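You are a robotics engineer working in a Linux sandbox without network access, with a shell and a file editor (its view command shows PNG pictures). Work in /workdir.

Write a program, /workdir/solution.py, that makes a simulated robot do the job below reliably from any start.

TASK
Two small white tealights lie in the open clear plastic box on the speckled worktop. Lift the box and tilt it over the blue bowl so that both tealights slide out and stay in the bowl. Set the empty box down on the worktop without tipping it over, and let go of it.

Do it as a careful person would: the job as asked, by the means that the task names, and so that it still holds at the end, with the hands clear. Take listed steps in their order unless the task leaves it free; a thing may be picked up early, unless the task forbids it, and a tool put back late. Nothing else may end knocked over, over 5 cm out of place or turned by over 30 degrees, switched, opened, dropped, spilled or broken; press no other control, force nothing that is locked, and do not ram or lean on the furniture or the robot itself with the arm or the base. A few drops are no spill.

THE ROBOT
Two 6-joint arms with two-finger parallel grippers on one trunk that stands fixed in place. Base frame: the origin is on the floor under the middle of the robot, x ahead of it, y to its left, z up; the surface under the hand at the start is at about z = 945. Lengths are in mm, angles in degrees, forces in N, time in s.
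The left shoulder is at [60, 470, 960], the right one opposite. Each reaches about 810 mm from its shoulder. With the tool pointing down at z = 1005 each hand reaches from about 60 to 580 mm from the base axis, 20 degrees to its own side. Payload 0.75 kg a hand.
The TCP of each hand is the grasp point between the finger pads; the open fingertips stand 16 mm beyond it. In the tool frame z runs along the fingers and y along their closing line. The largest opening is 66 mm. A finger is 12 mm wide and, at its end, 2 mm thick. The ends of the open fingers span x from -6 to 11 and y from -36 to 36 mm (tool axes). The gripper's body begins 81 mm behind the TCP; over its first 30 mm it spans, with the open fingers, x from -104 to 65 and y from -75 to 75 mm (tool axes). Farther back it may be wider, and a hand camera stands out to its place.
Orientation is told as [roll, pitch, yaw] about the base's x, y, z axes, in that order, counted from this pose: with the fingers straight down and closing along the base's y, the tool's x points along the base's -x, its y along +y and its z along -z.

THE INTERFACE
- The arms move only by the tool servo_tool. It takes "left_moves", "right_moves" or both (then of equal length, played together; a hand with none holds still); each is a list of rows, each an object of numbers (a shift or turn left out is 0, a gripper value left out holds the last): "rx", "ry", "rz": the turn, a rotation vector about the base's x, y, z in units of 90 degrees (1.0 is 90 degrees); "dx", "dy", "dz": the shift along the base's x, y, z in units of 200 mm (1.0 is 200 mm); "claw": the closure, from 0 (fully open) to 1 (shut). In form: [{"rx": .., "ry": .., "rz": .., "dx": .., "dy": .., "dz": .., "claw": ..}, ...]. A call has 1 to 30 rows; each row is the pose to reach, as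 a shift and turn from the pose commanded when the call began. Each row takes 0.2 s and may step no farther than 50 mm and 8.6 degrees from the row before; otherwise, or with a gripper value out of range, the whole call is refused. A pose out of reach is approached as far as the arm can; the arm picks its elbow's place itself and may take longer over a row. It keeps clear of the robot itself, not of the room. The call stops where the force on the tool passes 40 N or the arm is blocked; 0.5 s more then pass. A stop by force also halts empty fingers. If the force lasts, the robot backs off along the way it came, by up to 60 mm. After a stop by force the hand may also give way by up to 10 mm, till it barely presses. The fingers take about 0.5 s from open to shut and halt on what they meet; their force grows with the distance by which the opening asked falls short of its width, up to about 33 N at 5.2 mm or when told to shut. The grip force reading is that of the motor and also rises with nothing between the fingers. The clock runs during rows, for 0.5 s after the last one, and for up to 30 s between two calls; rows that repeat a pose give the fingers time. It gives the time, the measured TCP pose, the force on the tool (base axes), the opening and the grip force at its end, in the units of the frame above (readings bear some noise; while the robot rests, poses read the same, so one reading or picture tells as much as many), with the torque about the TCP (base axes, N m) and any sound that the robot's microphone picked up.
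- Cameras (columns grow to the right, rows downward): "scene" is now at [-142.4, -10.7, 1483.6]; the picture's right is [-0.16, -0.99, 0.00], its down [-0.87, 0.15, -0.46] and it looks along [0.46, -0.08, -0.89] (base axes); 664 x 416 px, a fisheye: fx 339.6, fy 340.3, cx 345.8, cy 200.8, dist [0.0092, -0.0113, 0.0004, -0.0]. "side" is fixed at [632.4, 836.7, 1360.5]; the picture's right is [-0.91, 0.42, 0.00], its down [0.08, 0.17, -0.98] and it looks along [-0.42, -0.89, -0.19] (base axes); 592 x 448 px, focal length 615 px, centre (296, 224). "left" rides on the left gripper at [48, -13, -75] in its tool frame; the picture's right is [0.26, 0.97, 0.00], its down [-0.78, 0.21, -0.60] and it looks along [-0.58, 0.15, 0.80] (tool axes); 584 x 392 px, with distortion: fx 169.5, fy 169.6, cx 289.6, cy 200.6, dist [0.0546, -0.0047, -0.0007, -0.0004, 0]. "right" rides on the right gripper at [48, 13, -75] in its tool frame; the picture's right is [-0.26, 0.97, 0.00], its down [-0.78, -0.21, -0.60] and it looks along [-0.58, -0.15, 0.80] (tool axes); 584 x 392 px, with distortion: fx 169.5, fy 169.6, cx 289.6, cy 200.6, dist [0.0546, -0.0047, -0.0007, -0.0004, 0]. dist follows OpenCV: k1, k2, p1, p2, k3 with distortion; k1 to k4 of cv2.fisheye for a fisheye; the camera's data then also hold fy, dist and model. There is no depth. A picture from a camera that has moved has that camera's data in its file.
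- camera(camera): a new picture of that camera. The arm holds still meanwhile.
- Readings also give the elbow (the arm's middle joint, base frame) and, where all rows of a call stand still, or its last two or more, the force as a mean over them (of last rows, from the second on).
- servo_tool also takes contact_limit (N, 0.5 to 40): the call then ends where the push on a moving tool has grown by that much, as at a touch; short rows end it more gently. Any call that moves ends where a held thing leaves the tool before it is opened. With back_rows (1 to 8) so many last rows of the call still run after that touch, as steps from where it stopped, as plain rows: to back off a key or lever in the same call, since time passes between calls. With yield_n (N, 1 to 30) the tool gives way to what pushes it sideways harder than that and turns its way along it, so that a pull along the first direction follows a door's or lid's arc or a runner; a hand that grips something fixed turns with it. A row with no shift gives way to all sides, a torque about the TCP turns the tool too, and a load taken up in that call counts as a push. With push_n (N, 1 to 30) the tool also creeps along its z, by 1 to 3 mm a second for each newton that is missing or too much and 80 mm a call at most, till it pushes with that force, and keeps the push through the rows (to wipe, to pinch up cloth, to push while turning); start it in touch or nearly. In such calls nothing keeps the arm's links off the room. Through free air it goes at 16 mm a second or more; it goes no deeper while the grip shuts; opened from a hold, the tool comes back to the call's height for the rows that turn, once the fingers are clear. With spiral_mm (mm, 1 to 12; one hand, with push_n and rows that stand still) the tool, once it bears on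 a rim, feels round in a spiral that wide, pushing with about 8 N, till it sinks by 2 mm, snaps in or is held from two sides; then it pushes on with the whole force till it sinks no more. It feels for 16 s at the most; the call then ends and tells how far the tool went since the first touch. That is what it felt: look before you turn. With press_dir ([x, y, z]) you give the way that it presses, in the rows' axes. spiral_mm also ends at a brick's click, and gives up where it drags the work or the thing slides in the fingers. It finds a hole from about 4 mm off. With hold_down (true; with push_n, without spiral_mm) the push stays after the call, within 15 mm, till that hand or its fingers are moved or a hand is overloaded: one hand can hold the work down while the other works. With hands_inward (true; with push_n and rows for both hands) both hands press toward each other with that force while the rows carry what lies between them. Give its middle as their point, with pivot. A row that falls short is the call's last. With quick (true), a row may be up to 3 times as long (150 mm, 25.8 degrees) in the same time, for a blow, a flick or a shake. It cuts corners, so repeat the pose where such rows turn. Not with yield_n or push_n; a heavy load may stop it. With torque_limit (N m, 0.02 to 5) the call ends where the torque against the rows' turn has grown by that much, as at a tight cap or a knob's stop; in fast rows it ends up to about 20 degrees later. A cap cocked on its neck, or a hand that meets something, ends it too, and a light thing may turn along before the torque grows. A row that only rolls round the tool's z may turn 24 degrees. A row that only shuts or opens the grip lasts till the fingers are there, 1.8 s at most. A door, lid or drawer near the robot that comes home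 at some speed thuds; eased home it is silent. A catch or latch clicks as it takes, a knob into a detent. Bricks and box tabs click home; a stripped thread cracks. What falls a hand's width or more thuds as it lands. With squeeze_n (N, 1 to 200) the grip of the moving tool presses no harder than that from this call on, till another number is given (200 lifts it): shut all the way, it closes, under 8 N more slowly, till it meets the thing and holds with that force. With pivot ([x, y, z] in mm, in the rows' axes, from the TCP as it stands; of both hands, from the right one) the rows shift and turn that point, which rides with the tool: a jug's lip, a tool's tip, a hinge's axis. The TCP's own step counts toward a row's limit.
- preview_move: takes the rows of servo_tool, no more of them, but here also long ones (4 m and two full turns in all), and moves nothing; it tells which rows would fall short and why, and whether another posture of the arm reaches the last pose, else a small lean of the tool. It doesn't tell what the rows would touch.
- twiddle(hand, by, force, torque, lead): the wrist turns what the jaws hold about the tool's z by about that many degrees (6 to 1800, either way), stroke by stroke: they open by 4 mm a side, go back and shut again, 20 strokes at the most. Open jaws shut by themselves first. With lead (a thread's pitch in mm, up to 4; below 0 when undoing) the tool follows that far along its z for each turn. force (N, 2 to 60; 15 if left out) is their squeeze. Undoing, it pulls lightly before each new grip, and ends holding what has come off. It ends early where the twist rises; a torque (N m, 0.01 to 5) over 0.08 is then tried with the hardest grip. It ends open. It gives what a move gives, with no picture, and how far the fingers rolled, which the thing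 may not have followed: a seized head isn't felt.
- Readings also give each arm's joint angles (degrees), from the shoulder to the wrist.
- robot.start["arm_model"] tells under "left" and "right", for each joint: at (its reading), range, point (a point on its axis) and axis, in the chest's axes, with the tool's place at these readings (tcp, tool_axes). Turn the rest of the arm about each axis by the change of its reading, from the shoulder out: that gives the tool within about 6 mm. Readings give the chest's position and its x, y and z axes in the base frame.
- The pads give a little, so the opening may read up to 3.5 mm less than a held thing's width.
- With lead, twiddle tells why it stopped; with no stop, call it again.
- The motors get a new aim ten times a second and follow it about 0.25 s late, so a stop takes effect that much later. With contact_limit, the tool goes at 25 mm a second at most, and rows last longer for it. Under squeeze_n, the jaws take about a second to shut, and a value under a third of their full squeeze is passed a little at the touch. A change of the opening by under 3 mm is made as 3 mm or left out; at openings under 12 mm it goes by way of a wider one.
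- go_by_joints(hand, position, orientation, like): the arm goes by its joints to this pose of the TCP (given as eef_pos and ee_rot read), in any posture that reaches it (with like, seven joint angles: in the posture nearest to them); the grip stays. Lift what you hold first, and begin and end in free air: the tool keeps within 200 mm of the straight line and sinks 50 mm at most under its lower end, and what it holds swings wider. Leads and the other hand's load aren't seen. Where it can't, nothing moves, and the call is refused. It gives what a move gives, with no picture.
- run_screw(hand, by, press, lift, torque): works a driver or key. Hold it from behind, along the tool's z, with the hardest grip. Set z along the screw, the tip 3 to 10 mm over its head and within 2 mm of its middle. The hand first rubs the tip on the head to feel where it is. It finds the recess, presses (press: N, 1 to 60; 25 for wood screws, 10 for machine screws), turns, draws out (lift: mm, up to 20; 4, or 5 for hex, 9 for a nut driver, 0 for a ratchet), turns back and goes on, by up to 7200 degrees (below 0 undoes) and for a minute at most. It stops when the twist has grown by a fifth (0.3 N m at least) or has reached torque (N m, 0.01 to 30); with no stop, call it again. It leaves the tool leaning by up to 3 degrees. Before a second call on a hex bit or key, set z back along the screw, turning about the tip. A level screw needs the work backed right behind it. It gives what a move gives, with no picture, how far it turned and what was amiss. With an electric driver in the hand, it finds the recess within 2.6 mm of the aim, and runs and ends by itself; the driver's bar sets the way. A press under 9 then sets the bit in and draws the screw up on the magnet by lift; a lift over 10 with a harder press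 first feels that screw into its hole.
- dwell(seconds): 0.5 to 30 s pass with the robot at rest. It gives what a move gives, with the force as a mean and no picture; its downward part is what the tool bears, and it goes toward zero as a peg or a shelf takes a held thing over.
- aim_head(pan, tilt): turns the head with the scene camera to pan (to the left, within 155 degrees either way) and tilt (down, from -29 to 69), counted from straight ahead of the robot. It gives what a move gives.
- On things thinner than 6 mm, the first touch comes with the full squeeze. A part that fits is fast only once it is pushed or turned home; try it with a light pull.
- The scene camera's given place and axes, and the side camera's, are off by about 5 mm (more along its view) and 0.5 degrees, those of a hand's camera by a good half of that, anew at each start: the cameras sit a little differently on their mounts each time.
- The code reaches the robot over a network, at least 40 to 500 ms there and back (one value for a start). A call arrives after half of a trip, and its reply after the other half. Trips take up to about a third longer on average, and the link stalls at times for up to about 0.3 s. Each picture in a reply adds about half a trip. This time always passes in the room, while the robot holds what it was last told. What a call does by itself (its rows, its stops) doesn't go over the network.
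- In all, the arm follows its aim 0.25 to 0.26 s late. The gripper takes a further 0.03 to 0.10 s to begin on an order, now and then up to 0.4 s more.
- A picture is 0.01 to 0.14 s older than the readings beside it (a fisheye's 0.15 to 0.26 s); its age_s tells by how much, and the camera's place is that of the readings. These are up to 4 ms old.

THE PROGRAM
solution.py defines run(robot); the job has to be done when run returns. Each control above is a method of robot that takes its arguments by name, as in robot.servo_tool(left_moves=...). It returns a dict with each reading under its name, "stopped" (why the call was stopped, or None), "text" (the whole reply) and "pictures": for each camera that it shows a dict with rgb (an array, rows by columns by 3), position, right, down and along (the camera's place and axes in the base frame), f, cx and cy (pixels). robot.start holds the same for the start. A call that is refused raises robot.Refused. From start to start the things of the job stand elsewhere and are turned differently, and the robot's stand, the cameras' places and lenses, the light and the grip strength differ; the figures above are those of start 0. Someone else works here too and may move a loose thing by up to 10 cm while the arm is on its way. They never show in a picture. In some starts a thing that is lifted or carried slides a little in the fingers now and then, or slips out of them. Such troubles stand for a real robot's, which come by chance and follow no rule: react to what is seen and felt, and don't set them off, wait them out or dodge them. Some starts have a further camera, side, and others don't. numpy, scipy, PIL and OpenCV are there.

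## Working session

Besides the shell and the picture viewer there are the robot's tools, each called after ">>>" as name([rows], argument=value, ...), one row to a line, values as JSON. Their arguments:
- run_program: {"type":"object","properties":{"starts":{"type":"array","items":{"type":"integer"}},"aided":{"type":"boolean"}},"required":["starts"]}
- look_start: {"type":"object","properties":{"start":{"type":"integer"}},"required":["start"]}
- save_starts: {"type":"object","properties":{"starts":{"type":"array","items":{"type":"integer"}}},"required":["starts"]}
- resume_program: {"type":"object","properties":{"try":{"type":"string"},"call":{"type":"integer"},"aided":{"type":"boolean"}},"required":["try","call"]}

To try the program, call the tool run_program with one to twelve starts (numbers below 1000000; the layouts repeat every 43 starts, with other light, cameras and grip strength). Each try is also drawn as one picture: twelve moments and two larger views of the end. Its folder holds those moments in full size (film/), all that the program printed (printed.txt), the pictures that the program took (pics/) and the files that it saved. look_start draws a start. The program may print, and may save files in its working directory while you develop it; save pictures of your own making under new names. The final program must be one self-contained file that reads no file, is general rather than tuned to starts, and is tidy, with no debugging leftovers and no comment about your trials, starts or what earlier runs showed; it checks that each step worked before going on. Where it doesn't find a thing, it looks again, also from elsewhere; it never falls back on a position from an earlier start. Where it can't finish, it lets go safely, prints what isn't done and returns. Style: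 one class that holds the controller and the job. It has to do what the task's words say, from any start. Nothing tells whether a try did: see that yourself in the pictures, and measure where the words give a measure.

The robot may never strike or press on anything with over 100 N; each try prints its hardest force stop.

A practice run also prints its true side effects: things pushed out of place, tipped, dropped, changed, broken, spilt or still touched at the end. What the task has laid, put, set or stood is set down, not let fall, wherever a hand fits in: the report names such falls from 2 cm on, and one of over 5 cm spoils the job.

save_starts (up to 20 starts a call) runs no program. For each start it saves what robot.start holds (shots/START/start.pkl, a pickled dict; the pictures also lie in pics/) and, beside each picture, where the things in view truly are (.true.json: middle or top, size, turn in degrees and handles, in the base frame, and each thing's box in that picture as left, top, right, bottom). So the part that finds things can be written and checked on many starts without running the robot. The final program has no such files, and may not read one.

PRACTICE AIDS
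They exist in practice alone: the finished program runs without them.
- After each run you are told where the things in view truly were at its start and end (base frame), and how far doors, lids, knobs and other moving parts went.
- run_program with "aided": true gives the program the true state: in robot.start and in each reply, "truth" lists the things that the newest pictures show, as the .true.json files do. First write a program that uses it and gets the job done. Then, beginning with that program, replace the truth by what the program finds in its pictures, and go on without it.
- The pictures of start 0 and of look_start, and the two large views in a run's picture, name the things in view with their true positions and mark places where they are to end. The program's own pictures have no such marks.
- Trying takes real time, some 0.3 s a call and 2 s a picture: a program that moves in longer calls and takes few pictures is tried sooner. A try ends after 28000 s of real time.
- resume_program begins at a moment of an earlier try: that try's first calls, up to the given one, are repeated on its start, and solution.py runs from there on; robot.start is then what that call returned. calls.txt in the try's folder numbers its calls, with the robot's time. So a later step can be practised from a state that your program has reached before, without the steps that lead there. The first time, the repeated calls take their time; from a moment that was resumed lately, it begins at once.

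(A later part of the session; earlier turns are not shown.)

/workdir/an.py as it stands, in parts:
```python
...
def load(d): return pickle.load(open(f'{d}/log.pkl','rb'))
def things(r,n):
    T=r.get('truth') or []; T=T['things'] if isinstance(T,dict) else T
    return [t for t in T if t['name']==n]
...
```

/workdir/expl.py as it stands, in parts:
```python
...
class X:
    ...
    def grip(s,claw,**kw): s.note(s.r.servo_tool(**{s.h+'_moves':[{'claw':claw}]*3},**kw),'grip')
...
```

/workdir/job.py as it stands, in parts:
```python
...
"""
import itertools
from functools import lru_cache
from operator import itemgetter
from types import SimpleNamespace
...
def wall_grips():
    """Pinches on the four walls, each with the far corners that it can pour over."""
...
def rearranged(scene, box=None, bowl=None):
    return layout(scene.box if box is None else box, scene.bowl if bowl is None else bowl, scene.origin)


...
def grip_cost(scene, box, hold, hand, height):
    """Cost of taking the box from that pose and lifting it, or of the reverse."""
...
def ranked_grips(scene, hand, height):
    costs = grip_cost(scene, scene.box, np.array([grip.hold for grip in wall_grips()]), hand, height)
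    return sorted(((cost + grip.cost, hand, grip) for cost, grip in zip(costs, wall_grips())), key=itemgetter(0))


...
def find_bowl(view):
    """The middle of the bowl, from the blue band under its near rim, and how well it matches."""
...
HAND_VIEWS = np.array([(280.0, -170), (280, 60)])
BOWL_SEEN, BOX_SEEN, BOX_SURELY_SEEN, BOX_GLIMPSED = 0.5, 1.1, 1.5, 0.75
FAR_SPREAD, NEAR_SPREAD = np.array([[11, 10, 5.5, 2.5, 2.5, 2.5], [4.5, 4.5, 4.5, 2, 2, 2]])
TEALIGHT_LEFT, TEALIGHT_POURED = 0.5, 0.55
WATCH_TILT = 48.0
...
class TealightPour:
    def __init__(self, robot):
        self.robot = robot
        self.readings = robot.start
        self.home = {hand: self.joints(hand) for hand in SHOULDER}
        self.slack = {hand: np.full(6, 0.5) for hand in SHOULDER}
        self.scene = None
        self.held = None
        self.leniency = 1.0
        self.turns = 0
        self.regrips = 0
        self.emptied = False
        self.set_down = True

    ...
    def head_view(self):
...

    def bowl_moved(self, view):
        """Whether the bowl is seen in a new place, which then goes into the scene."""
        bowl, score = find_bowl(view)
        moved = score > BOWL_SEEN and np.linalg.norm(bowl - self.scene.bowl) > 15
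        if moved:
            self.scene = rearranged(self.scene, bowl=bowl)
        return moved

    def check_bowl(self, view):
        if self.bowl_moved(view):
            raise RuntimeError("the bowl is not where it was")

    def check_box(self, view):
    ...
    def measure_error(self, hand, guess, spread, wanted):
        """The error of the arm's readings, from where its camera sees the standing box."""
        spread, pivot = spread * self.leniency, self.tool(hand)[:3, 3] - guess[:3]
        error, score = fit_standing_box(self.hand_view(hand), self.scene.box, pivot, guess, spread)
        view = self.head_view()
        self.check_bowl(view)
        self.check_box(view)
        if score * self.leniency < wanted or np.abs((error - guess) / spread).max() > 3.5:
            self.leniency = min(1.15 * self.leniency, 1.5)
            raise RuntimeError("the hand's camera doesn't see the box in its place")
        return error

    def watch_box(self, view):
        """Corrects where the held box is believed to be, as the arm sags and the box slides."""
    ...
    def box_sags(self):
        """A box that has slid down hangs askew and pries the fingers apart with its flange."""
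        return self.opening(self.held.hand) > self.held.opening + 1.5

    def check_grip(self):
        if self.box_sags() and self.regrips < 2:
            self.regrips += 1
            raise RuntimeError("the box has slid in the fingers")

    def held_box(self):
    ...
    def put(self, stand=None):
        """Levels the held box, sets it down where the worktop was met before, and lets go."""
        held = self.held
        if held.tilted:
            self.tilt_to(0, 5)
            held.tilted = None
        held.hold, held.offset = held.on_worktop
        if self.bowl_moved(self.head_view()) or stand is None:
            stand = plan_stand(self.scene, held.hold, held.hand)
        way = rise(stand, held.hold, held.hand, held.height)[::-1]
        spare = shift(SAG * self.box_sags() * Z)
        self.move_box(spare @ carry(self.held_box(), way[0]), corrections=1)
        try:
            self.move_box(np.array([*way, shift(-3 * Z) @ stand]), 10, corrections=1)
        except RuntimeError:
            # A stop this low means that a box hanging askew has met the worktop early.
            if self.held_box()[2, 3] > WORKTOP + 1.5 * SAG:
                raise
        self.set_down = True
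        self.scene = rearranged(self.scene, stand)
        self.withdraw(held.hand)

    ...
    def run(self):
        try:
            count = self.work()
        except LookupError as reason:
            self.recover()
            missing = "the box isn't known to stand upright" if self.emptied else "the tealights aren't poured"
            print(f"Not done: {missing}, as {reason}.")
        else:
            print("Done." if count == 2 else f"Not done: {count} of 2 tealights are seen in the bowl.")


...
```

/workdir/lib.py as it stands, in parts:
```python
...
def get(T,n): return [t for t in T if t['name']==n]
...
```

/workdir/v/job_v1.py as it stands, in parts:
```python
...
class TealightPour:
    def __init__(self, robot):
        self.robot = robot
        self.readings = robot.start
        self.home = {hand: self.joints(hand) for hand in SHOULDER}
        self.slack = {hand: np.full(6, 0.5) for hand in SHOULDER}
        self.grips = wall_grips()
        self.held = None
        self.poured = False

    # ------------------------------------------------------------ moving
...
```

View /workdir/v58.png

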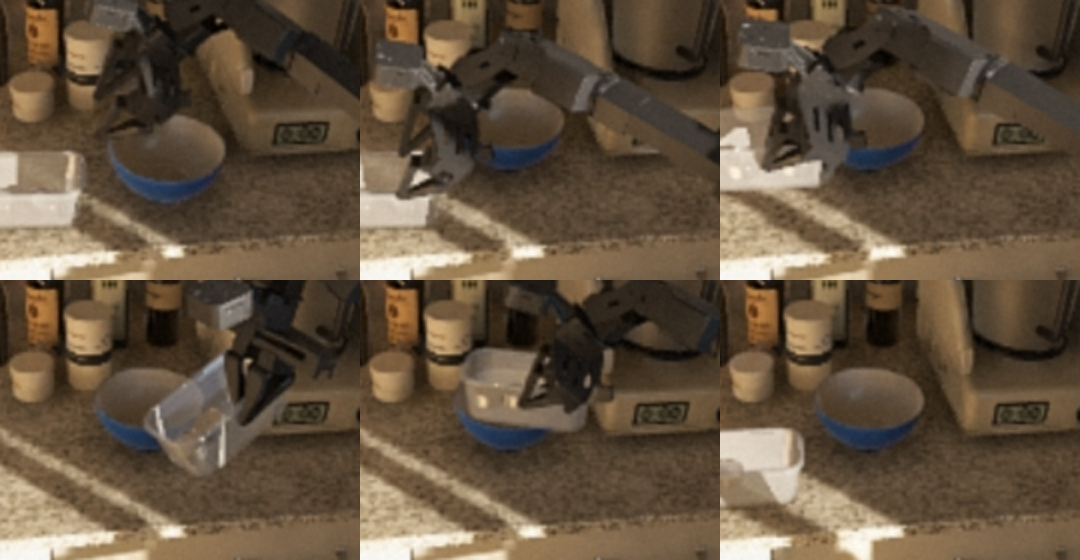

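```bash
cd /workdir && python - <<'E'
s=open('job.py').read()
def rep(a,b,n=1):
    global s
    assert s.count(a)==n,(a,s.count(a))
    s=s.replace(a,b)
rep('''import itertools
from functools''','''import itertools
from collections import Counter
from functools''')
rep('''BOWL_SEEN, BOX_SEEN, BOX_SURELY_SEEN, BOX_GLIMPSED = 0.5, 1.1, 1.5, 0.75
''','''BOWL_GLIMPSED, BOWL_SEEN = 0.3, 0.5
BOX_GLIMPSED, BOX_SEEN, BOX_SURELY_SEEN = 0.75, 1.1, 1.5
''')
rep('''        self.turns = 0
        self.regrips = 0
''','''        self.doubts = Counter()
        self.turns = 0
''')
rep('''    def bowl_moved(self, view):
        """Whether the bowl is seen in a new place, which then goes into the scene."""
        bowl, score = find_bowl(view)
        moved = score > BOWL_SEEN and np.linalg.norm(bowl - self.scene.bowl) > 15
        if moved:
            self.scene = rearranged(self.scene, bowl=bowl)
        return moved

    def check_bowl(self, view):
        if self.bowl_moved(view):
            raise RuntimeError("the bowl is not where it was")
''','''    def doubt(self, reason):
        """Starts over on a mere suspicion, but only twice for the same one."""
        self.doubts[reason] += 1
        if self.doubts[reason] <= 2:
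            raise RuntimeError(reason)

    def track_bowl(self, view):
        """Whether the bowl is hidden, in place or moved; a new place goes into the scene."""
        bowl, score = find_bowl(view)
        if score < BOWL_GLIMPSED:
            return "hidden"
        if np.linalg.norm(bowl - self.scene.bowl) < (15 if score > BOWL_SEEN else 25):
            return "in place"
        self.scene = rearranged(self.scene, bowl=bowl)
        return "moved"

    def check_bowl(self, view, may_be_hidden=True):
        state = self.track_bowl(view)
        if state == "moved":
            raise RuntimeError("the bowl is not where it was")
        if state == "hidden" and not may_be_hidden:
            self.doubt("the bowl can't be seen under the box")
''')
rep('''        if self.box_sags() and self.regrips < 2:
            self.regrips += 1
            raise RuntimeError("the box has slid in the fingers")
''','''        if self.box_sags():
            self.doubt("the box has slid in the fingers")
''')
rep('''            self.check_bowl(view)
            self.watch_box(view)
''','''            self.check_bowl(view, may_be_hidden=tilt < WATCH_TILT)
            self.watch_box(view)
''')
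rep('''if self.bowl_moved(self.head_view()) or stand is None:''','''if self.track_bowl(self.head_view()) == "moved" or stand is None:''')
rep('''    costs = grip_cost(scene, scene.box, np.array([grip.hold for grip in wall_grips()]), hand, height)
    return sorted(((cost + grip.cost, hand, grip) for cost, grip in zip(costs, wall_grips())), key=itemgetter(0))
''','''    grips = wall_grips()
    costs = grip_cost(scene, scene.box, np.array([grip.hold for grip in grips]), hand, height)
    return sorted(((cost + grip.cost, hand, grip) for cost, grip in zip(costs, grips)), key=itemgetter(0))
''')
rep('''            missing = "the box isn't known to stand upright" if self.emptied else "the tealights aren't poured"
''','''            missing = "the box may not stand upright" if self.emptied else "the tealights aren't poured"
''')
open('job.py','w').write(s)
E
cat > t59.py <<'E'
# false "moved" verdicts at the lower threshold, over all logged head views, against the truth
from an import *
n=0;bad=[];hid=[]
for d in sorted(glob.glob('runs/00[89]_*')+glob.glob('runs/01[0-5]_*')):
    try: L=load(d)
    except Exception: continue
    ref=None;tb=None
    for e in L:
        w=e.get('who',[''])
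        if e['k']=='camera': t=things(e['r'],'cereal bowl');tb=np.array(t[0]['centre'][:2]) if t else tb
        if e['k']=='find_bowl' and tb is not None:
            p,s=e['out']
            if 'survey' in w:
                if s>.5 and ref is None: ref=p-tb
                continue
            if ref is None: continue
            n+=1;dd=np.linalg.norm(p-tb-ref)
            if s>.2 and dd>8: bad.append((d[5:8],d.split('start')[1],w[-3],round(float(s),2),round(dd)))
            if 'pour' in w and s<.55: hid.append((d[5:],round(float(s),2)))
print(n,bad,hid)
E
OMP_NUM_THREADS=1 python t59.py; cp job.py solution.py; cp job.py job_v6.py
```

```text
417 [('009', '107', 'run', 0.23, 11), ('009', '124', 'attempt', 0.38, 9), ('010', '142', 'empty_box', 0.53, 50), ('012', '221', 'measure_error', 0.28, 13), ('012', '221', 'measure_error', 0.36, 9), ('014', '251', 'measure_error', 0.81, 10), ('014', '251', 'measure_error', 0.8, 11), ('014', '251', 'measure_error', 0.81, 10), ('014', '251', 'measure_error', 0.81, 10), ('014', '251', 'measure_error', 0.81, 10), ('014', '251', 'measure_error', 0.81, 11), ('014', '251', 'measure_error', 0.81, 11), ('014', '251', 'measure_error', 0.81, 10), ('014', '251', 'measure_error', 0.81, 10), ('014', '251', 'measure_error', 0.81, 10), ('014', '263', 'measure_error', 0.82, 15), ('014', '263', 'measure_error', 0.82, 16), ('014', '263', 'measure_error', 0.77, 17), ('014', '263', 'measure_error', 0.82, 15), ('014', '263', 'measure_error', 0.82, 16), ('014', '263', 'measure_error', 0.82, 16), ('014', '263', 'measure_error', 0.82, 16), ('014', '263', 'measure_error', 0.82, 16), ('014', '263', 'measure_error', 0.77, 17), ('014', '263', 'measure_error', 0.81, 17), ('014', '263', 'measure_error', 0.82, 16), ('014', '263', 'measure_error', 0.78, 17), ('014',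 '263', 'measure_error', 0.82, 15), ('014', '263', 'measure_error', 0.77, 17)] [('009_start101', 0.14), ('009_start103', 0.14), ('009_start107', 0.23), ('009_start110', 0.51), ('015_start251', 0.07), ('015_start251', 0.08)]
```

>>> run_program(starts=[2021,2022,2025,2027,2030,2032,2033,2036,2038,2039,2047,2049])

```text
start 2021: the program ran to its end; ended at 130 s after 47 calls; force stops 0; side effects: none; picture: runs/017_start2021/film.png
truly, at the start (base frame, mm): food box middle [375.0, 2.0, 975.0], turned 163.0 degrees; cereal bowl middle [377.0, -178.0, 979.0], turned 163.0 degrees; tealight middle [404.0, -7.0, 957.0], turned 73.0 degrees; tealight middle [346.0, 11.0, 957.0], turned 73.0 degrees; mixer dial middle [429.0, -480.0, 989.0], turned to 0.0 degrees (shut 0.0, open 90.0); jug mixer plug middle [370.0, -678.0, 1100.0], turned -180.0 degrees; jug mixer cord middle [423.0, -634.0, 972.0]; mixer jug middle [568.0, -420.0, 1129.0], turned -90.0 degrees; front large ring knob middle [290.0, 490.0, 872.0], turned to 0.0 degrees (shut 0.0, open 150.0); front small ring knob middle [290.0, 375.0, 872.0], turned to 0.0 degrees (shut 0.0, open 150.0); mixer lid middle [620.0, -420.0, 1260.0], turned -90.0 degrees; back small ring knob middle [290.0, 260.0, 872.0], turned to 0.0 degrees (shut 0.0, open 150.0); jug mixer middle [594.0, -420.0, 1101.0], turned -90.0 degrees; oven mode dial middle [284.0, 472.0, 755.0], turned to 0.0 degrees (shut 0.0, open 270.0); top corner unit drawer middle [524.0, -350.0, 814.0], slid to 0.0 (shut 0.0, open 475.0); back large ring knob middle [290.0, 145.0, 872.0], turned to 0.0 degrees (shut 0.0, open 150.0)
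truly, at the end (base frame, mm): food box middle [374.0, -14.0, 975.0], turned 160.0 degrees; cereal bowl middle [377.0, -178.0, 979.0], turned 163.0 degrees; tealight middle [397.0, -175.0, 965.0], turned 77.0 degrees; tealight middle [376.0, -209.0, 969.0], turned -31.0 degrees; mixer dial middle [429.0, -480.0, 989.0], turned to 0.0 degrees (shut 0.0, open 90.0); jug mixer plug middle [370.0, -678.0, 1100.0], turned -180.0 degrees; jug mixer cord middle [423.0, -634.0, 972.0]; mixer jug middle [568.0, -420.0, 1129.0], turned -90.0 degrees; front large ring knob middle [290.0, 490.0, 872.0], turned to 0.0 degrees (shut 0.0, open 150.0); front small ring knob middle [290.0, 375.0, 872.0], turned to 0.0 degrees (shut 0.0, open 150.0); mixer lid middle [620.0, -420.0, 1260.0], turned -90.0 degrees; back small ring knob middle [290.0, 260.0, 872.0], turned to 0.0 degrees (shut 0.0, open 150.0); jug mixer middle [594.0, -420.0, 1101.0], turned -90.0 degrees; oven mode dial middle [284.0, 472.0, 755.0], turned to 0.0 degrees (shut 0.0, open 270.0); top corner unit drawer middle [524.0, -350.0, 814.0], slid to 0.0 (shut 0.0, open 475.0); back large ring knob middle [290.0, 145.0, 872.0], turned to 0.0 degrees (shut 0.0, open 150.0)
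truly, parts that move: mixer dial turns from 0 (shut) to 90 (open) degrees: 0 at the start, 0 to 0 on the way, 0 at the end; front large ring knob turns from 0 (shut) to 150 (open) degrees: 0 at the start, 0 to 0 on the way, 0 at the end; front small ring knob turns from 0 (shut) to 150 (open) degrees: 0 at the start, 0 to 0 on the way, 0 at the end; back small ring knob turns from 0 (shut) to 150 (open) degrees: 0 at the start, 0 to 0 on the way, 0 at the end; oven mode dial turns from 0 (shut) to 270 (open) degrees: 0 at the start, 0 to 0 on the way, 0 at the end; top corner unit drawer slides from 0 (shut) to 475 (open) mm: 0 at the start, 0 to 0 on the way, 0 at the end; back large ring knob turns from 0 (shut) to 150 (open) degrees: 0 at the start, 0 to 0 on the way, 0 at the end; oven temperature dial turns from 0 (shut) to 260 (open) degrees: 0 at the start, 0 to 0 on the way, 0 at the end
Done.

start 2022: the program ran to its end; ended at 166 s after 66 calls; force stops 0; side effects: none; picture: runs/017_start2022/film.png
truly, at the start (base frame, mm): food box middle [405.0, 37.0, 975.0], turned 146.0 degrees; cereal bowl middle [418.0, -186.0, 979.0], turned -167.0 degrees; tealight middle [430.0, 20.0, 957.0], turned 56.0 degrees; tealight middle [380.0, 54.0, 957.0], turned 56.0 degrees; jug mixer plug middle [420.0, -678.0, 1100.0], turned -180.0 degrees; mixer dial middle [479.0, -480.0, 989.0], turned to 0.0 degrees (shut 0.0, open 90.0); front large ring knob middle [340.0, 490.0, 872.0], turned to 0.0 degrees (shut 0.0, open 150.0); jug mixer cord middle [473.0, -634.0, 972.0]; front small ring knob middle [340.0, 375.0, 872.0], turned to 0.0 degrees (shut 0.0, open 150.0); mixer jug middle [618.0, -420.0, 1129.0], turned -90.0 degrees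; back small ring knob middle [340.0, 260.0, 872.0], turned to 0.0 degrees (shut 0.0, open 150.0); mixer lid middle [670.0, -420.0, 1260.0], turned -90.0 degrees; jug mixer middle [644.0, -420.0, 1101.0], turned -90.0 degrees; oven mode dial middle [334.0, 472.0, 755.0], turned to 0.0 degrees (shut 0.0, open 270.0); back large ring knob middle [340.0, 145.0, 872.0], turned to 0.0 degrees (shut 0.0, open 150.0)
truly, at the end (base frame, mm): food box middle [394.0, 21.0, 975.0], turned 162.0 degrees; cereal bowl middle [418.0, -186.0, 979.0], turned -167.0 degrees; tealight middle [396.0, -206.0, 968.0], turned -70.0 degrees; tealight middle [428.0, -177.0, 961.0], turned 78.0 degrees; jug mixer plug middle [420.0, -678.0, 1100.0], turned -180.0 degrees; mixer dial middle [479.0, -480.0, 989.0], turned to 0.0 degrees (shut 0.0, open 90.0); front large ring knob middle [340.0, 490.0, 872.0], turned to 0.0 degrees (shut 0.0, open 150.0); jug mixer cord middle [473.0, -634.0, 972.0]; front small ring knob middle [340.0, 375.0, 872.0], turned to 0.0 degrees (shut 0.0, open 150.0); mixer jug middle [618.0, -420.0, 1129.0], turned -90.0 degrees; back small ring knob middle [340.0, 260.0, 872.0], turned to 0.0 degrees (shut 0.0, open 150.0); mixer lid middle [670.0, -420.0, 1260.0], turned -90.0 degrees; jug mixer middle [644.0, -420.0, 1101.0], turned -90.0 degrees; oven mode dial middle [334.0, 472.0, 755.0], turned to 0.0 degrees (shut 0.0, open 270.0); back large ring knob middle [340.0, 145.0, 872.0], turned to 0.0 degrees (shut 0.0, open 150.0)
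truly, parts that move: mixer dial turns from 0 (shut) to 90 (open) degrees: 0 at the start, 0 to 0 on the way, 0 at the end; front large ring knob turns from 0 (shut) to 150 (open) degrees: 0 at the start, 0 to 0 on the way, 0 at the end; front small ring knob turns from 0 (shut) to 150 (open) degrees: 0 at the start, 0 to 0 on the way, 0 at the end; back small ring knob turns from 0 (shut) to 150 (open) degrees: 0 at the start, 0 to 0 on the way, 0 at the end; oven mode dial turns from 0 (shut) to 270 (open) degrees: 0 at the start, 0 to 0 on the way, 0 at the end; back large ring knob turns from 0 (shut) to 150 (open) degrees: 0 at the start, 0 to 0 on the way, 0 at the end; oven temperature dial turns from 0 (shut) to 260 (open) degrees: 0 at the start, 0 to 0 on the way, 0 at the end; top corner unit drawer slides from 0 (shut) to 475 (open) mm: 0 at the start, 0 to 0 on the way, 0 at the end
Done.

start 2025: the program ran to its end; ended at 127 s after 42 calls; force stops 0; side effects: none; picture: runs/017_start2025/film.png
truly, at the start (base frame, mm): food box middle [436.0, 34.0, 975.0], turned -9.0 degrees; cereal bowl middle [520.0, -185.0, 979.0], turned -96.0 degrees; tealight middle [406.0, 38.0, 957.0], turned -98.0 degrees; tealight middle [466.0, 30.0, 957.0], turned -99.0 degrees; jug mixer plug middle [420.0, -678.0, 1100.0], turned -180.0 degrees; mixer dial middle [479.0, -480.0, 989.0], turned to 0.0 degrees (shut 0.0, open 90.0); front large ring knob middle [340.0, 490.0, 872.0], turned to 0.0 degrees (shut 0.0, open 150.0); jug mixer cord middle [473.0, -634.0, 972.0]; front small ring knob middle [340.0, 375.0, 872.0], turned to 0.0 degrees (shut 0.0, open 150.0); mixer jug middle [618.0, -420.0, 1129.0], turned -90.0 degrees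; back small ring knob middle [340.0, 260.0, 872.0], turned to 0.0 degrees (shut 0.0, open 150.0); mixer lid middle [670.0, -420.0, 1260.0], turned -90.0 degrees; oven mode dial middle [334.0, 472.0, 755.0], turned to 0.0 degrees (shut 0.0, open 270.0); jug mixer middle [644.0, -420.0, 1101.0], turned -90.0 degrees; back large ring knob middle [340.0, 145.0, 872.0], turned to 0.0 degrees (shut 0.0, open 150.0)
truly, at the end (base frame, mm): food box middle [434.0, 20.0, 975.0], turned -8.0 degrees; cereal bowl middle [520.0, -185.0, 979.0], turned -96.0 degrees; tealight middle [538.0, -167.0, 967.0], turned -125.0 degrees; tealight middle [516.0, -200.0, 961.0], turned -121.0 degrees; jug mixer plug middle [420.0, -678.0, 1100.0], turned -180.0 degrees; mixer dial middle [479.0, -480.0, 989.0], turned to 0.0 degrees (shut 0.0, open 90.0); front large ring knob middle [340.0, 490.0, 872.0], turned to 0.0 degrees (shut 0.0, open 150.0); front small ring knob middle [340.0, 375.0, 872.0], turned to 0.0 degrees (shut 0.0, open 150.0); jug mixer cord middle [473.0, -634.0, 972.0]; mixer jug middle [618.0, -420.0, 1129.0], turned -90.0 degrees; back small ring knob middle [340.0, 260.0, 872.0], turned to 0.0 degrees (shut 0.0, open 150.0); mixer lid middle [670.0, -420.0, 1260.0], turned -90.0 degrees; oven mode dial middle [334.0, 472.0, 755.0], turned to 0.0 degrees (shut 0.0, open 270.0); jug mixer middle [644.0, -420.0, 1101.0], turned -90.0 degrees; back large ring knob middle [340.0, 145.0, 872.0], turned to 0.0 degrees (shut 0.0, open 150.0)
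truly, parts that move: mixer dial turns from 0 (shut) to 90 (open) degrees: 0 at the start, 0 to 0 on the way, 0 at the end; front large ring knob turns from 0 (shut) to 150 (open) degrees: 0 at the start, 0 to 0 on the way, 0 at the end; front small ring knob turns from 0 (shut) to 150 (open) degrees: 0 at the start, 0 to 0 on the way, 0 at the end; back small ring knob turns from 0 (shut) to 150 (open) degrees: 0 at the start, 0 to 0 on the way, 0 at the end; oven mode dial turns from 0 (shut) to 270 (open) degrees: 0 at the start, 0 to 0 on the way, 0 at the end; back large ring knob turns from 0 (shut) to 150 (open) degrees: 0 at the start, 0 to 0 on the way, 0 at the end; oven temperature dial turns from 0 (shut) to 260 (open) degrees: 0 at the start, 0 to 0 on the way, 0 at the end
Done.

start 2027: the program ran to its end; ended at 104 s after 41 calls; force stops 0; side effects: none; picture: runs/017_start2027/film.png
truly, at the start (base frame, mm): food box middle [471.0, 36.0, 975.0], turned 46.0 degrees; cereal bowl middle [561.0, -169.0, 979.0], turned -81.0 degrees; tealight middle [450.0, 14.0, 957.0], turned -44.0 degrees; tealight middle [492.0, 58.0, 957.0], turned -44.0 degrees; jug mixer plug middle [470.0, -678.0, 1100.0], turned -180.0 degrees; mixer dial middle [529.0, -480.0, 989.0], turned to 0.0 degrees (shut 0.0, open 90.0); front large ring knob middle [390.0, 490.0, 872.0], turned to 0.0 degrees (shut 0.0, open 150.0); front small ring knob middle [390.0, 375.0, 872.0], turned to 0.0 degrees (shut 0.0, open 150.0); jug mixer cord middle [523.0, -634.0, 972.0]; back small ring knob middle [390.0, 260.0, 872.0], turned to 0.0 degrees (shut 0.0, open 150.0); mixer jug middle [668.0, -420.0, 1129.0], turned -90.0 degrees; oven mode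 dial middle [384.0, 472.0, 755.0], turned to 0.0 degrees (shut 0.0, open 270.0); mixer lid middle [720.0, -420.0, 1260.0], turned -90.0 degrees; back large ring knob middle [390.0, 145.0, 872.0], turned to 0.0 degrees (shut 0.0, open 150.0)
truly, at the end (base frame, mm): food box middle [471.0, 23.0, 975.0], turned 32.0 degrees; cereal bowl middle [561.0, -169.0, 979.0], turned -81.0 degrees; tealight middle [568.0, -179.0, 970.0], turned -108.0 degrees; tealight middle [566.0, -143.0, 967.0], turned 96.0 degrees; jug mixer plug middle [470.0, -678.0, 1100.0], turned -180.0 degrees; mixer dial middle [529.0, -480.0, 989.0], turned to 0.0 degrees (shut 0.0, open 90.0); front large ring knob middle [390.0, 490.0, 872.0], turned to 0.0 degrees (shut 0.0, open 150.0); front small ring knob middle [390.0, 375.0, 872.0], turned to 0.0 degrees (shut 0.0, open 150.0); jug mixer cord middle [523.0, -634.0, 972.0]; back small ring knob middle [390.0, 260.0, 872.0], turned to 0.0 degrees (shut 0.0, open 150.0); mixer jug middle [668.0, -420.0, 1129.0], turned -90.0 degrees; oven mode dial middle [384.0, 472.0, 755.0], turned to 0.0 degrees (shut 0.0, open 270.0); mixer lid middle [720.0, -420.0, 1260.0], turned -90.0 degrees; back large ring knob middle [390.0, 145.0, 872.0], turned to 0.0 degrees (shut 0.0, open 150.0)
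truly, parts that move: mixer dial turns from 0 (shut) to 90 (open) degrees: 0 at the start, 0 to 0 on the way, 0 at the end; front large ring knob turns from 0 (shut) to 150 (open) degrees: 0 at the start, 0 to 0 on the way, 0 at the end; front small ring knob turns from 0 (shut) to 150 (open) degrees: 0 at the start, 0 to 0 on the way, 0 at the end; back small ring knob turns from 0 (shut) to 150 (open) degrees: 0 at the start, 0 to 0 on the way, 0 at the end; oven mode dial turns from 0 (shut) to 270 (open) degrees: 0 at the start, 0 to 0 on the way, 0 at the end; back large ring knob turns from 0 (shut) to 150 (open) degrees: 0 at the start, 0 to 0 on the way, 0 at the end; oven temperature dial turns from 0 (shut) to 260 (open) degrees: 0 at the start, 0 to 0 on the way, 0 at the end; top corner unit drawer slides from 0 (shut) to 475 (open) mm: 0 at the start, 0 to 0 on the way, 0 at the end
Done.

start 2030: the program ran to its end; ended at 104 s after 38 calls; force stops 0; side effects: none; picture: runs/017_start2030/film.png
truly, at the start (base frame, mm): food box middle [501.0, -44.0, 975.0], turned 17.0 degrees; cereal bowl middle [521.0, -230.0, 979.0], turned 67.0 degrees; tealight middle [472.0, -53.0, 957.0], turned -73.0 degrees; tealight middle [530.0, -35.0, 957.0], turned -73.0 degrees; mixer dial middle [529.0, -530.0, 989.0], turned to 0.0 degrees (shut 0.0, open 90.0); front large ring knob middle [390.0, 440.0, 872.0], turned to 0.0 degrees (shut 0.0, open 150.0); jug mixer plug middle [470.0, -728.0, 1100.0], turned -180.0 degrees; front small ring knob middle [390.0, 325.0, 872.0], turned to 0.0 degrees (shut 0.0, open 150.0); jug mixer cord middle [523.0, -684.0, 972.0]; mixer jug middle [668.0, -470.0, 1129.0], turned -90.0 degrees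; back small ring knob middle [390.0, 210.0, 872.0], turned to 0.0 degrees (shut 0.0, open 150.0); mixer lid middle [720.0, -470.0, 1260.0], turned -90.0 degrees; oven mode dial middle [384.0, 423.0, 755.0], turned to 0.0 degrees (shut 0.0, open 270.0); jug mixer middle [694.0, -470.0, 1101.0], turned -90.0 degrees
truly, at the end (base frame, mm): food box middle [500.0, -47.0, 975.0], turned 2.0 degrees; cereal bowl middle [521.0, -230.0, 979.0], turned 67.0 degrees; tealight middle [529.0, -218.0, 961.0], turned 178.0 degrees; tealight middle [506.0, -246.0, 972.0], turned 151.0 degrees; mixer dial middle [529.0, -530.0, 989.0], turned to 0.0 degrees (shut 0.0, open 90.0); front large ring knob middle [390.0, 440.0, 872.0], turned to 0.0 degrees (shut 0.0, open 150.0); jug mixer plug middle [470.0, -728.0, 1100.0], turned -180.0 degrees; front small ring knob middle [390.0, 325.0, 872.0], turned to 0.0 degrees (shut 0.0, open 150.0); jug mixer cord middle [523.0, -684.0, 972.0]; mixer jug middle [668.0, -470.0, 1129.0], turned -90.0 degrees; back small ring knob middle [390.0, 210.0, 872.0], turned to 0.0 degrees (shut 0.0, open 150.0); oven mode dial middle [384.0, 423.0, 755.0], turned to 0.0 degrees (shut 0.0, open 270.0); mixer lid middle [720.0, -470.0, 1260.0], turned -90.0 degrees
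truly, parts that move: mixer dial turns from 0 (shut) to 90 (open) degrees: 0 at the start, 0 to 0 on the way, 0 at the end; front large ring knob turns from 0 (shut) to 150 (open) degrees: 0 at the start, 0 to 0 on the way, 0 at the end; front small ring knob turns from 0 (shut) to 150 (open) degrees: 0 at the start, 0 to 0 on the way, 0 at the end; back small ring knob turns from 0 (shut) to 150 (open) degrees: 0 at the start, 0 to 0 on the way, 0 at the end; oven mode dial turns from 0 (shut) to 270 (open) degrees: 0 at the start, 0 to 0 on the way, 0 at the end; back large ring knob turns from 0 (shut) to 150 (open) degrees: 0 at the start, 0 to 0 on the way, 0 at the end; oven temperature dial turns from 0 (shut) to 260 (open) degrees: 0 at the start, 0 to 0 on the way, 0 at the end; top corner unit drawer slides from 0 (shut) to 475 (open) mm: 0 at the start, 0 to 0 on the way, 0 at the end
Done.

start 2032: the program ran to its end; ended at 107 s after 41 calls; force stops 0; side effects: none; picture: runs/017_start2032/film.png
truly, at the start (base frame, mm): food box middle [372.0, 19.0, 975.0], turned 90.0 degrees; cereal bowl middle [464.0, -184.0, 979.0], turned -99.0 degrees; tealight middle [372.0, -11.0, 957.0], turned 0.0 degrees; tealight middle [372.0, 49.0, 957.0], turned 0.0 degrees; mixer dial middle [429.0, -480.0, 989.0], turned to 0.0 degrees (shut 0.0, open 90.0); jug mixer plug middle [370.0, -678.0, 1100.0], turned -180.0 degrees; jug mixer cord middle [423.0, -634.0, 972.0]; mixer jug middle [568.0, -420.0, 1129.0], turned -90.0 degrees; front large ring knob middle [290.0, 490.0, 872.0], turned to 0.0 degrees (shut 0.0, open 150.0); front small ring knob middle [290.0, 375.0, 872.0], turned to 0.0 degrees (shut 0.0, open 150.0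); mixer lid middle [620.0, -420.0, 1260.0], turned -90.0 degrees; back small ring knob middle [290.0, 260.0, 872.0], turned to 0.0 degrees (shut 0.0, open 150.0); jug mixer middle [594.0, -420.0, 1101.0], turned -90.0 degrees; oven mode dial middle [284.0, 472.0, 755.0], turned to 0.0 degrees (shut 0.0, open 270.0); top corner unit drawer middle [524.0, -350.0, 814.0], slid to 0.0 (shut 0.0, open 475.0); back large ring knob middle [290.0, 145.0, 872.0], turned to 0.0 degrees (shut 0.0, open 150.0)
truly, at the end (base frame, mm): food box middle [373.0, 21.0, 975.0], turned 88.0 degrees; cereal bowl middle [464.0, -184.0, 979.0], turned -99.0 degrees; tealight middle [484.0, -194.0, 972.0], turned -133.0 degrees; tealight middle [451.0, -187.0, 961.0], turned -118.0 degrees; mixer dial middle [429.0, -480.0, 989.0], turned to 0.0 degrees (shut 0.0, open 90.0); jug mixer plug middle [370.0, -678.0, 1100.0], turned -180.0 degrees; jug mixer cord middle [423.0, -634.0, 972.0]; mixer jug middle [568.0, -420.0, 1129.0], turned -90.0 degrees; front large ring knob middle [290.0, 490.0, 872.0], turned to 0.0 degrees (shut 0.0, open 150.0); front small ring knob middle [290.0, 375.0, 872.0], turned to 0.0 degrees (shut 0.0, open 150.0); mixer lid middle [620.0, -420.0, 1260.0], turned -90.0 degrees; back small ring knob middle [290.0, 260.0, 872.0], turned to 0.0 degrees (shut 0.0, open 150.0); jug mixer middle [594.0, -420.0, 1101.0], turned -90.0 degrees; oven mode dial middle [284.0, 472.0, 755.0], turned to 0.0 degrees (shut 0.0, open 270.0); top corner unit drawer middle [524.0, -350.0, 814.0], slid to 0.0 (shut 0.0, open 475.0); back large ring knob middle [290.0, 145.0, 872.0], turned to 0.0 degrees (shut 0.0, open 150.0)
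truly, parts that move: mixer dial turns from 0 (shut) to 90 (open) degrees: 0 at the start, 0 to 0 on the way, 0 at the end; front large ring knob turns from 0 (shut) to 150 (open) degrees: 0 at the start, 0 to 0 on the way, 0 at the end; front small ring knob turns from 0 (shut) to 150 (open) degrees: 0 at the start, 0 to 0 on the way, 0 at the end; back small ring knob turns from 0 (shut) to 150 (open) degrees: 0 at the start, 0 to 0 on the way, 0 at the end; oven mode dial turns from 0 (shut) to 270 (open) degrees: 0 at the start, 0 to 0 on the way, 0 at the end; top corner unit drawer slides from 0 (shut) to 475 (open) mm: 0 at the start, 0 to 0 on the way, 0 at the end; back large ring knob turns from 0 (shut) to 150 (open) degrees: 0 at the start, 0 to 0 on the way, 0 at the end; oven temperature dial turns from 0 (shut) to 260 (open) degrees: 0 at the start, 0 to 0 on the way, 0 at the end
Done.

start 2033: the program ran to its end; ended at 173 s after 66 calls; force stops 0; side effects: none; picture: runs/017_start2033/film.png
truly, at the start (base frame, mm): food box middle [463.0, 38.0, 975.0], turned -60.0 degrees; cereal bowl middle [514.0, -175.0, 979.0], turned -120.0 degrees; tealight middle [448.0, 64.0, 957.0], turned -150.0 degrees; tealight middle [478.0, 12.0, 957.0], turned -150.0 degrees; jug mixer plug middle [420.0, -678.0, 1100.0], turned -180.0 degrees; mixer dial middle [479.0, -480.0, 989.0], turned to 0.0 degrees (shut 0.0, open 90.0); front large ring knob middle [340.0, 490.0, 872.0], turned to 0.0 degrees (shut 0.0, open 150.0); front small ring knob middle [340.0, 375.0, 872.0], turned to 0.0 degrees (shut 0.0, open 150.0); jug mixer cord middle [473.0, -634.0, 972.0]; mixer jug middle [618.0, -420.0, 1129.0], turned -90.0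 degrees; back small ring knob middle [340.0, 260.0, 872.0], turned to 0.0 degrees (shut 0.0, open 150.0); mixer lid middle [670.0, -420.0, 1260.0], turned -90.0 degrees; jug mixer middle [644.0, -420.0, 1101.0], turned -90.0 degrees; oven mode dial middle [334.0, 472.0, 755.0], turned to 0.0 degrees (shut 0.0, open 270.0); back large ring knob middle [340.0, 145.0, 872.0], turned to 0.0 degrees (shut 0.0, open 150.0)
truly, at the end (base frame, mm): food box middle [467.0, 32.0, 975.0], turned -121.0 degrees; cereal bowl middle [514.0, -175.0, 979.0], turned -120.0 degrees; tealight middle [515.0, -193.0, 972.0], turned 131.0 degrees; tealight middle [526.0, -156.0, 972.0], turned -154.0 degrees; jug mixer plug middle [420.0, -678.0, 1100.0], turned -180.0 degrees; mixer dial middle [479.0, -480.0, 989.0], turned to 0.0 degrees (shut 0.0, open 90.0); front large ring knob middle [340.0, 490.0, 872.0], turned to 0.0 degrees (shut 0.0, open 150.0); front small ring knob middle [340.0, 375.0, 872.0], turned to 0.0 degrees (shut 0.0, open 150.0); jug mixer cord middle [473.0, -634.0, 972.0]; mixer jug middle [618.0, -420.0, 1129.0], turned -90.0 degrees; back small ring knob middle [340.0, 260.0, 872.0], turned to 0.0 degrees (shut 0.0, open 150.0); mixer lid middle [670.0, -420.0, 1260.0], turned -90.0 degrees; jug mixer middle [644.0, -420.0, 1101.0], turned -90.0 degrees; oven mode dial middle [334.0, 472.0, 755.0], turned to 0.0 degrees (shut 0.0, open 270.0); back large ring knob middle [340.0, 145.0, 872.0], turned to 0.0 degrees (shut 0.0, open 150.0)
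truly, parts that move: mixer dial turns from 0 (shut) to 90 (open) degrees: 0 at the start, 0 to 0 on the way, 0 at the end; front large ring knob turns from 0 (shut) to 150 (open) degrees: 0 at the start, 0 to 0 on the way, 0 at the end; front small ring knob turns from 0 (shut) to 150 (open) degrees: 0 at the start, 0 to 0 on the way, 0 at the end; back small ring knob turns from 0 (shut) to 150 (open) degrees: 0 at the start, 0 to 0 on the way, 0 at the end; oven mode dial turns from 0 (shut) to 270 (open) degrees: 0 at the start, 0 to 0 on the way, 0 at the end; back large ring knob turns from 0 (shut) to 150 (open) degrees: 0 at the start, 0 to 0 on the way, 0 at the end; oven temperature dial turns from 0 (shut) to 260 (open) degrees: 0 at the start, 0 to 0 on the way, 0 at the end; top corner unit drawer slides from 0 (shut) to 475 (open) mm: 0 at the start, 0 to 0 on the way, 0 at the end
Done.

start 2036: the program ran to its end; ended at 115 s after 42 calls; force stops 0; side effects: none; picture: runs/017_start2036/film.png
truly, at the start (base frame, mm): food box middle [431.0, 13.0, 975.0], turned -24.0 degrees; cereal bowl middle [521.0, -169.0, 979.0], turned -170.0 degrees; tealight middle [404.0, 25.0, 957.0], turned -114.0 degrees; tealight middle [458.0, 1.0, 957.0], turned -114.0 degrees; jug mixer plug middle [420.0, -678.0, 1100.0], turned -180.0 degrees; mixer dial middle [479.0, -480.0, 989.0], turned to 0.0 degrees (shut 0.0, open 90.0); front large ring knob middle [340.0, 490.0, 872.0], turned to 0.0 degrees (shut 0.0, open 150.0); jug mixer cord middle [473.0, -634.0, 972.0]; front small ring knob middle [340.0, 375.0, 872.0], turned to 0.0 degrees (shut 0.0, open 150.0); mixer jug middle [618.0, -420.0, 1129.0], turned -90.0 degrees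; back small ring knob middle [340.0, 260.0, 872.0], turned to 0.0 degrees (shut 0.0, open 150.0); mixer lid middle [670.0, -420.0, 1260.0], turned -90.0 degrees; jug mixer middle [644.0, -420.0, 1101.0], turned -90.0 degrees; oven mode dial middle [334.0, 472.0, 755.0], turned to 0.0 degrees (shut 0.0, open 270.0); back large ring knob middle [340.0, 145.0, 872.0], turned to 0.0 degrees (shut 0.0, open 150.0)
truly, at the end (base frame, mm): food box middle [435.0, -1.0, 975.0], turned -24.0 degrees; cereal bowl middle [521.0, -169.0, 979.0], turned -170.0 degrees; tealight middle [506.0, -200.0, 970.0], turned -91.0 degrees; tealight middle [534.0, -171.0, 961.0], turned -65.0 degrees; jug mixer plug middle [420.0, -678.0, 1100.0], turned -180.0 degrees; mixer dial middle [479.0, -480.0, 989.0], turned to 0.0 degrees (shut 0.0, open 90.0); front large ring knob middle [340.0, 490.0, 872.0], turned to 0.0 degrees (shut 0.0, open 150.0); front small ring knob middle [340.0, 375.0, 872.0], turned to 0.0 degrees (shut 0.0, open 150.0); jug mixer cord middle [473.0, -634.0, 972.0]; mixer jug middle [618.0, -420.0, 1129.0], turned -90.0 degrees; back small ring knob middle [340.0, 260.0, 872.0], turned to 0.0 degrees (shut 0.0, open 150.0); mixer lid middle [670.0, -420.0, 1260.0], turned -90.0 degrees; oven mode dial middle [334.0, 472.0, 755.0], turned to 0.0 degrees (shut 0.0, open 270.0); jug mixer middle [644.0, -420.0, 1101.0], turned -90.0 degrees; back large ring knob middle [340.0, 145.0, 872.0], turned to 0.0 degrees (shut 0.0, open 150.0)
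truly, parts that move: mixer dial turns from 0 (shut) to 90 (open) degrees: 0 at the start, 0 to 0 on the way, 0 at the end; front large ring knob turns from 0 (shut) to 150 (open) degrees: 0 at the start, 0 to 0 on the way, 0 at the end; front small ring knob turns from 0 (shut) to 150 (open) degrees: 0 at the start, 0 to 0 on the way, 0 at the end; back small ring knob turns from 0 (shut) to 150 (open) degrees: 0 at the start, 0 to 0 on the way, 0 at the end; oven mode dial turns from 0 (shut) to 270 (open) degrees: 0 at the start, 0 to 0 on the way, 0 at the end; back large ring knob turns from 0 (shut) to 150 (open) degrees: 0 at the start, 0 to 0 on the way, 0 at the end; oven temperature dial turns from 0 (shut) to 260 (open) degrees: 0 at the start, 0 to 0 on the way, 0 at the end
Done.

start 2038: the program ran to its end; ended at 120 s after 44 calls; force stops 0; side effects: none; picture: runs/017_start2038/film.png
truly, at the start (base frame, mm): food box middle [442.0, 26.0, 975.0], turned 151.0 degrees; cereal bowl middle [497.0, -178.0, 979.0], turned 113.0 degrees; tealight middle [468.0, 12.0, 957.0], turned 61.0 degrees; tealight middle [416.0, 40.0, 957.0], turned 61.0 degrees; jug mixer plug middle [420.0, -678.0, 1100.0], turned -180.0 degrees; mixer dial middle [479.0, -480.0, 989.0], turned to 0.0 degrees (shut 0.0, open 90.0); front large ring knob middle [340.0, 490.0, 872.0], turned to 0.0 degrees (shut 0.0, open 150.0); jug mixer cord middle [473.0, -634.0, 972.0]; front small ring knob middle [340.0, 375.0, 872.0], turned to 0.0 degrees (shut 0.0, open 150.0); mixer jug middle [618.0, -420.0, 1129.0], turned -90.0 degrees; back small ring knob middle [340.0, 260.0, 872.0], turned to 0.0 degrees (shut 0.0, open 150.0); mixer lid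 middle [670.0, -420.0, 1260.0], turned -90.0 degrees; jug mixer middle [644.0, -420.0, 1101.0], turned -90.0 degrees; oven mode dial middle [334.0, 472.0, 755.0], turned to 0.0 degrees (shut 0.0, open 270.0); back large ring knob middle [340.0, 145.0, 872.0], turned to 0.0 degrees (shut 0.0, open 150.0)
truly, at the end (base frame, mm): food box middle [444.0, 8.0, 975.0], turned 149.0 degrees; cereal bowl middle [497.0, -178.0, 979.0], turned 113.0 degrees; tealight middle [516.0, -191.0, 966.0], turned 86.0 degrees; tealight middle [489.0, -200.0, 973.0], turned 133.0 degrees; jug mixer plug middle [420.0, -678.0, 1100.0], turned -180.0 degrees; mixer dial middle [479.0, -480.0, 989.0], turned to 0.0 degrees (shut 0.0, open 90.0); front large ring knob middle [340.0, 490.0, 872.0], turned to 0.0 degrees (shut 0.0, open 150.0); front small ring knob middle [340.0, 375.0, 872.0], turned to 0.0 degrees (shut 0.0, open 150.0); jug mixer cord middle [473.0, -634.0, 972.0]; mixer jug middle [618.0, -420.0, 1129.0], turned -90.0 degrees; back small ring knob middle [340.0, 260.0, 872.0], turned to 0.0 degrees (shut 0.0, open 150.0); mixer lid middle [670.0, -420.0, 1260.0], turned -90.0 degrees; oven mode dial middle [334.0, 472.0, 755.0], turned to 0.0 degrees (shut 0.0, open 270.0); jug mixer middle [644.0, -420.0, 1101.0], turned -90.0 degrees; back large ring knob middle [340.0, 145.0, 872.0], turned to 0.0 degrees (shut 0.0, open 150.0)
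truly, parts that move: mixer dial turns from 0 (shut) to 90 (open) degrees: 0 at the start, 0 to 0 on the way, 0 at the end; front large ring knob turns from 0 (shut) to 150 (open) degrees: 0 at the start, 0 to 0 on the way, 0 at the end; front small ring knob turns from 0 (shut) to 150 (open) degrees: 0 at the start, 0 to 0 on the way, 0 at the end; back small ring knob turns from 0 (shut) to 150 (open) degrees: 0 at the start, 0 to 0 on the way, 0 at the end; oven mode dial turns from 0 (shut) to 270 (open) degrees: 0 at the start, 0 to 0 on the way, 0 at the end; back large ring knob turns from 0 (shut) to 150 (open) degrees: 0 at the start, 0 to 0 on the way, 0 at the end; oven temperature dial turns from 0 (shut) to 260 (open) degrees: 0 at the start, 0 to 0 on the way, 0 at the end
Done.

start 2039: the program ran to its end; ended at 116 s after 44 calls; force stops 0; side effects: none; picture: runs/017_start2039/film.png
truly, at the start (base frame, mm): food box middle [463.0, -16.0, 975.0], turned 134.0 degrees; cereal bowl middle [447.0, -219.0, 979.0], turned -88.0 degrees; tealight middle [484.0, -38.0, 957.0], turned 44.0 degrees; tealight middle [442.0, 6.0, 957.0], turned 44.0 degrees; mixer dial middle [529.0, -530.0, 989.0], turned to 0.0 degrees (shut 0.0, open 90.0); front large ring knob middle [390.0, 440.0, 872.0], turned to 0.0 degrees (shut 0.0, open 150.0); jug mixer plug middle [470.0, -728.0, 1100.0], turned -180.0 degrees; front small ring knob middle [390.0, 325.0, 872.0], turned to 0.0 degrees (shut 0.0, open 150.0); jug mixer cord middle [523.0, -684.0, 972.0]; mixer jug middle [668.0, -470.0, 1129.0], turned -90.0 degrees; back small ring knob middle [390.0, 210.0, 872.0], turned to 0.0 degrees (shut 0.0, open 150.0); mixer lid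 middle [720.0, -470.0, 1260.0], turned -90.0 degrees; oven mode dial middle [384.0, 423.0, 755.0], turned to 0.0 degrees (shut 0.0, open 270.0); jug mixer middle [694.0, -470.0, 1101.0], turned -90.0 degrees
truly, at the end (base frame, mm): food box middle [469.0, -39.0, 975.0], turned 133.0 degrees; cereal bowl middle [447.0, -219.0, 979.0], turned -88.0 degrees; tealight middle [479.0, -223.0, 969.0], turned 42.0 degrees; tealight middle [439.0, -220.0, 972.0], turned -153.0 degrees; mixer dial middle [529.0, -530.0, 989.0], turned to 0.0 degrees (shut 0.0, open 90.0); front large ring knob middle [390.0, 440.0, 872.0], turned to 0.0 degrees (shut 0.0, open 150.0); jug mixer plug middle [470.0, -728.0, 1100.0], turned -180.0 degrees; front small ring knob middle [390.0, 325.0, 872.0], turned to 0.0 degrees (shut 0.0, open 150.0); jug mixer cord middle [523.0, -684.0, 972.0]; mixer jug middle [668.0, -470.0, 1129.0], turned -90.0 degrees; back small ring knob middle [390.0, 210.0, 872.0], turned to 0.0 degrees (shut 0.0, open 150.0); mixer lid middle [720.0, -470.0, 1260.0], turned -90.0 degrees; oven mode dial middle [384.0, 423.0, 755.0], turned to 0.0 degrees (shut 0.0, open 270.0); jug mixer middle [694.0, -470.0, 1101.0], turned -90.0 degrees
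truly, parts that move: mixer dial turns from 0 (shut) to 90 (open) degrees: 0 at the start, 0 to 0 on the way, 0 at the end; front large ring knob turns from 0 (shut) to 150 (open) degrees: 0 at the start, 0 to 0 on the way, 0 at the end; front small ring knob turns from 0 (shut) to 150 (open) degrees: 0 at the start, 0 to 0 on the way, 0 at the end; back small ring knob turns from 0 (shut) to 150 (open) degrees: 0 at the start, 0 to 0 on the way, 0 at the end; oven mode dial turns from 0 (shut) to 270 (open) degrees: 0 at the start, 0 to 0 on the way, 0 at the end; back large ring knob turns from 0 (shut) to 150 (open) degrees: 0 at the start, 0 to 0 on the way, 0 at the end; oven temperature dial turns from 0 (shut) to 260 (open) degrees: 0 at the start, 0 to 0 on the way, 0 at the end; top corner unit drawer slides from 0 (shut) to 475 (open) mm: 0 at the start, 0 to 0 on the way, 0 at the end
Done.

start 2047: the program ran to its end; ended at 174 s after 64 calls; force stops 0; side effects: none; picture: runs/017_start2047/film.png
truly, at the start (base frame, mm): food box middle [478.0, -14.0, 975.0], turned -77.0 degrees; cereal bowl middle [460.0, -200.0, 979.0], turned -90.0 degrees; tealight middle [471.0, 15.0, 957.0], turned -167.0 degrees; tealight middle [485.0, -43.0, 957.0], turned -167.0 degrees; jug mixer plug middle [420.0, -678.0, 1100.0], turned -180.0 degrees; mixer dial middle [479.0, -480.0, 989.0], turned to 0.0 degrees (shut 0.0, open 90.0); front large ring knob middle [340.0, 490.0, 872.0], turned to 0.0 degrees (shut 0.0, open 150.0); front small ring knob middle [340.0, 375.0, 872.0], turned to 0.0 degrees (shut 0.0, open 150.0); jug mixer cord middle [473.0, -634.0, 972.0]; mixer jug middle [618.0, -420.0, 1129.0], turned -90.0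 degrees; back small ring knob middle [340.0, 260.0, 872.0], turned to 0.0 degrees (shut 0.0, open 150.0); mixer lid middle [670.0, -420.0, 1260.0], turned -90.0 degrees; jug mixer middle [644.0, -420.0, 1101.0], turned -90.0 degrees; oven mode dial middle [334.0, 472.0, 755.0], turned to 0.0 degrees (shut 0.0, open 270.0); back large ring knob middle [340.0, 145.0, 872.0], turned to 0.0 degrees (shut 0.0, open 150.0)
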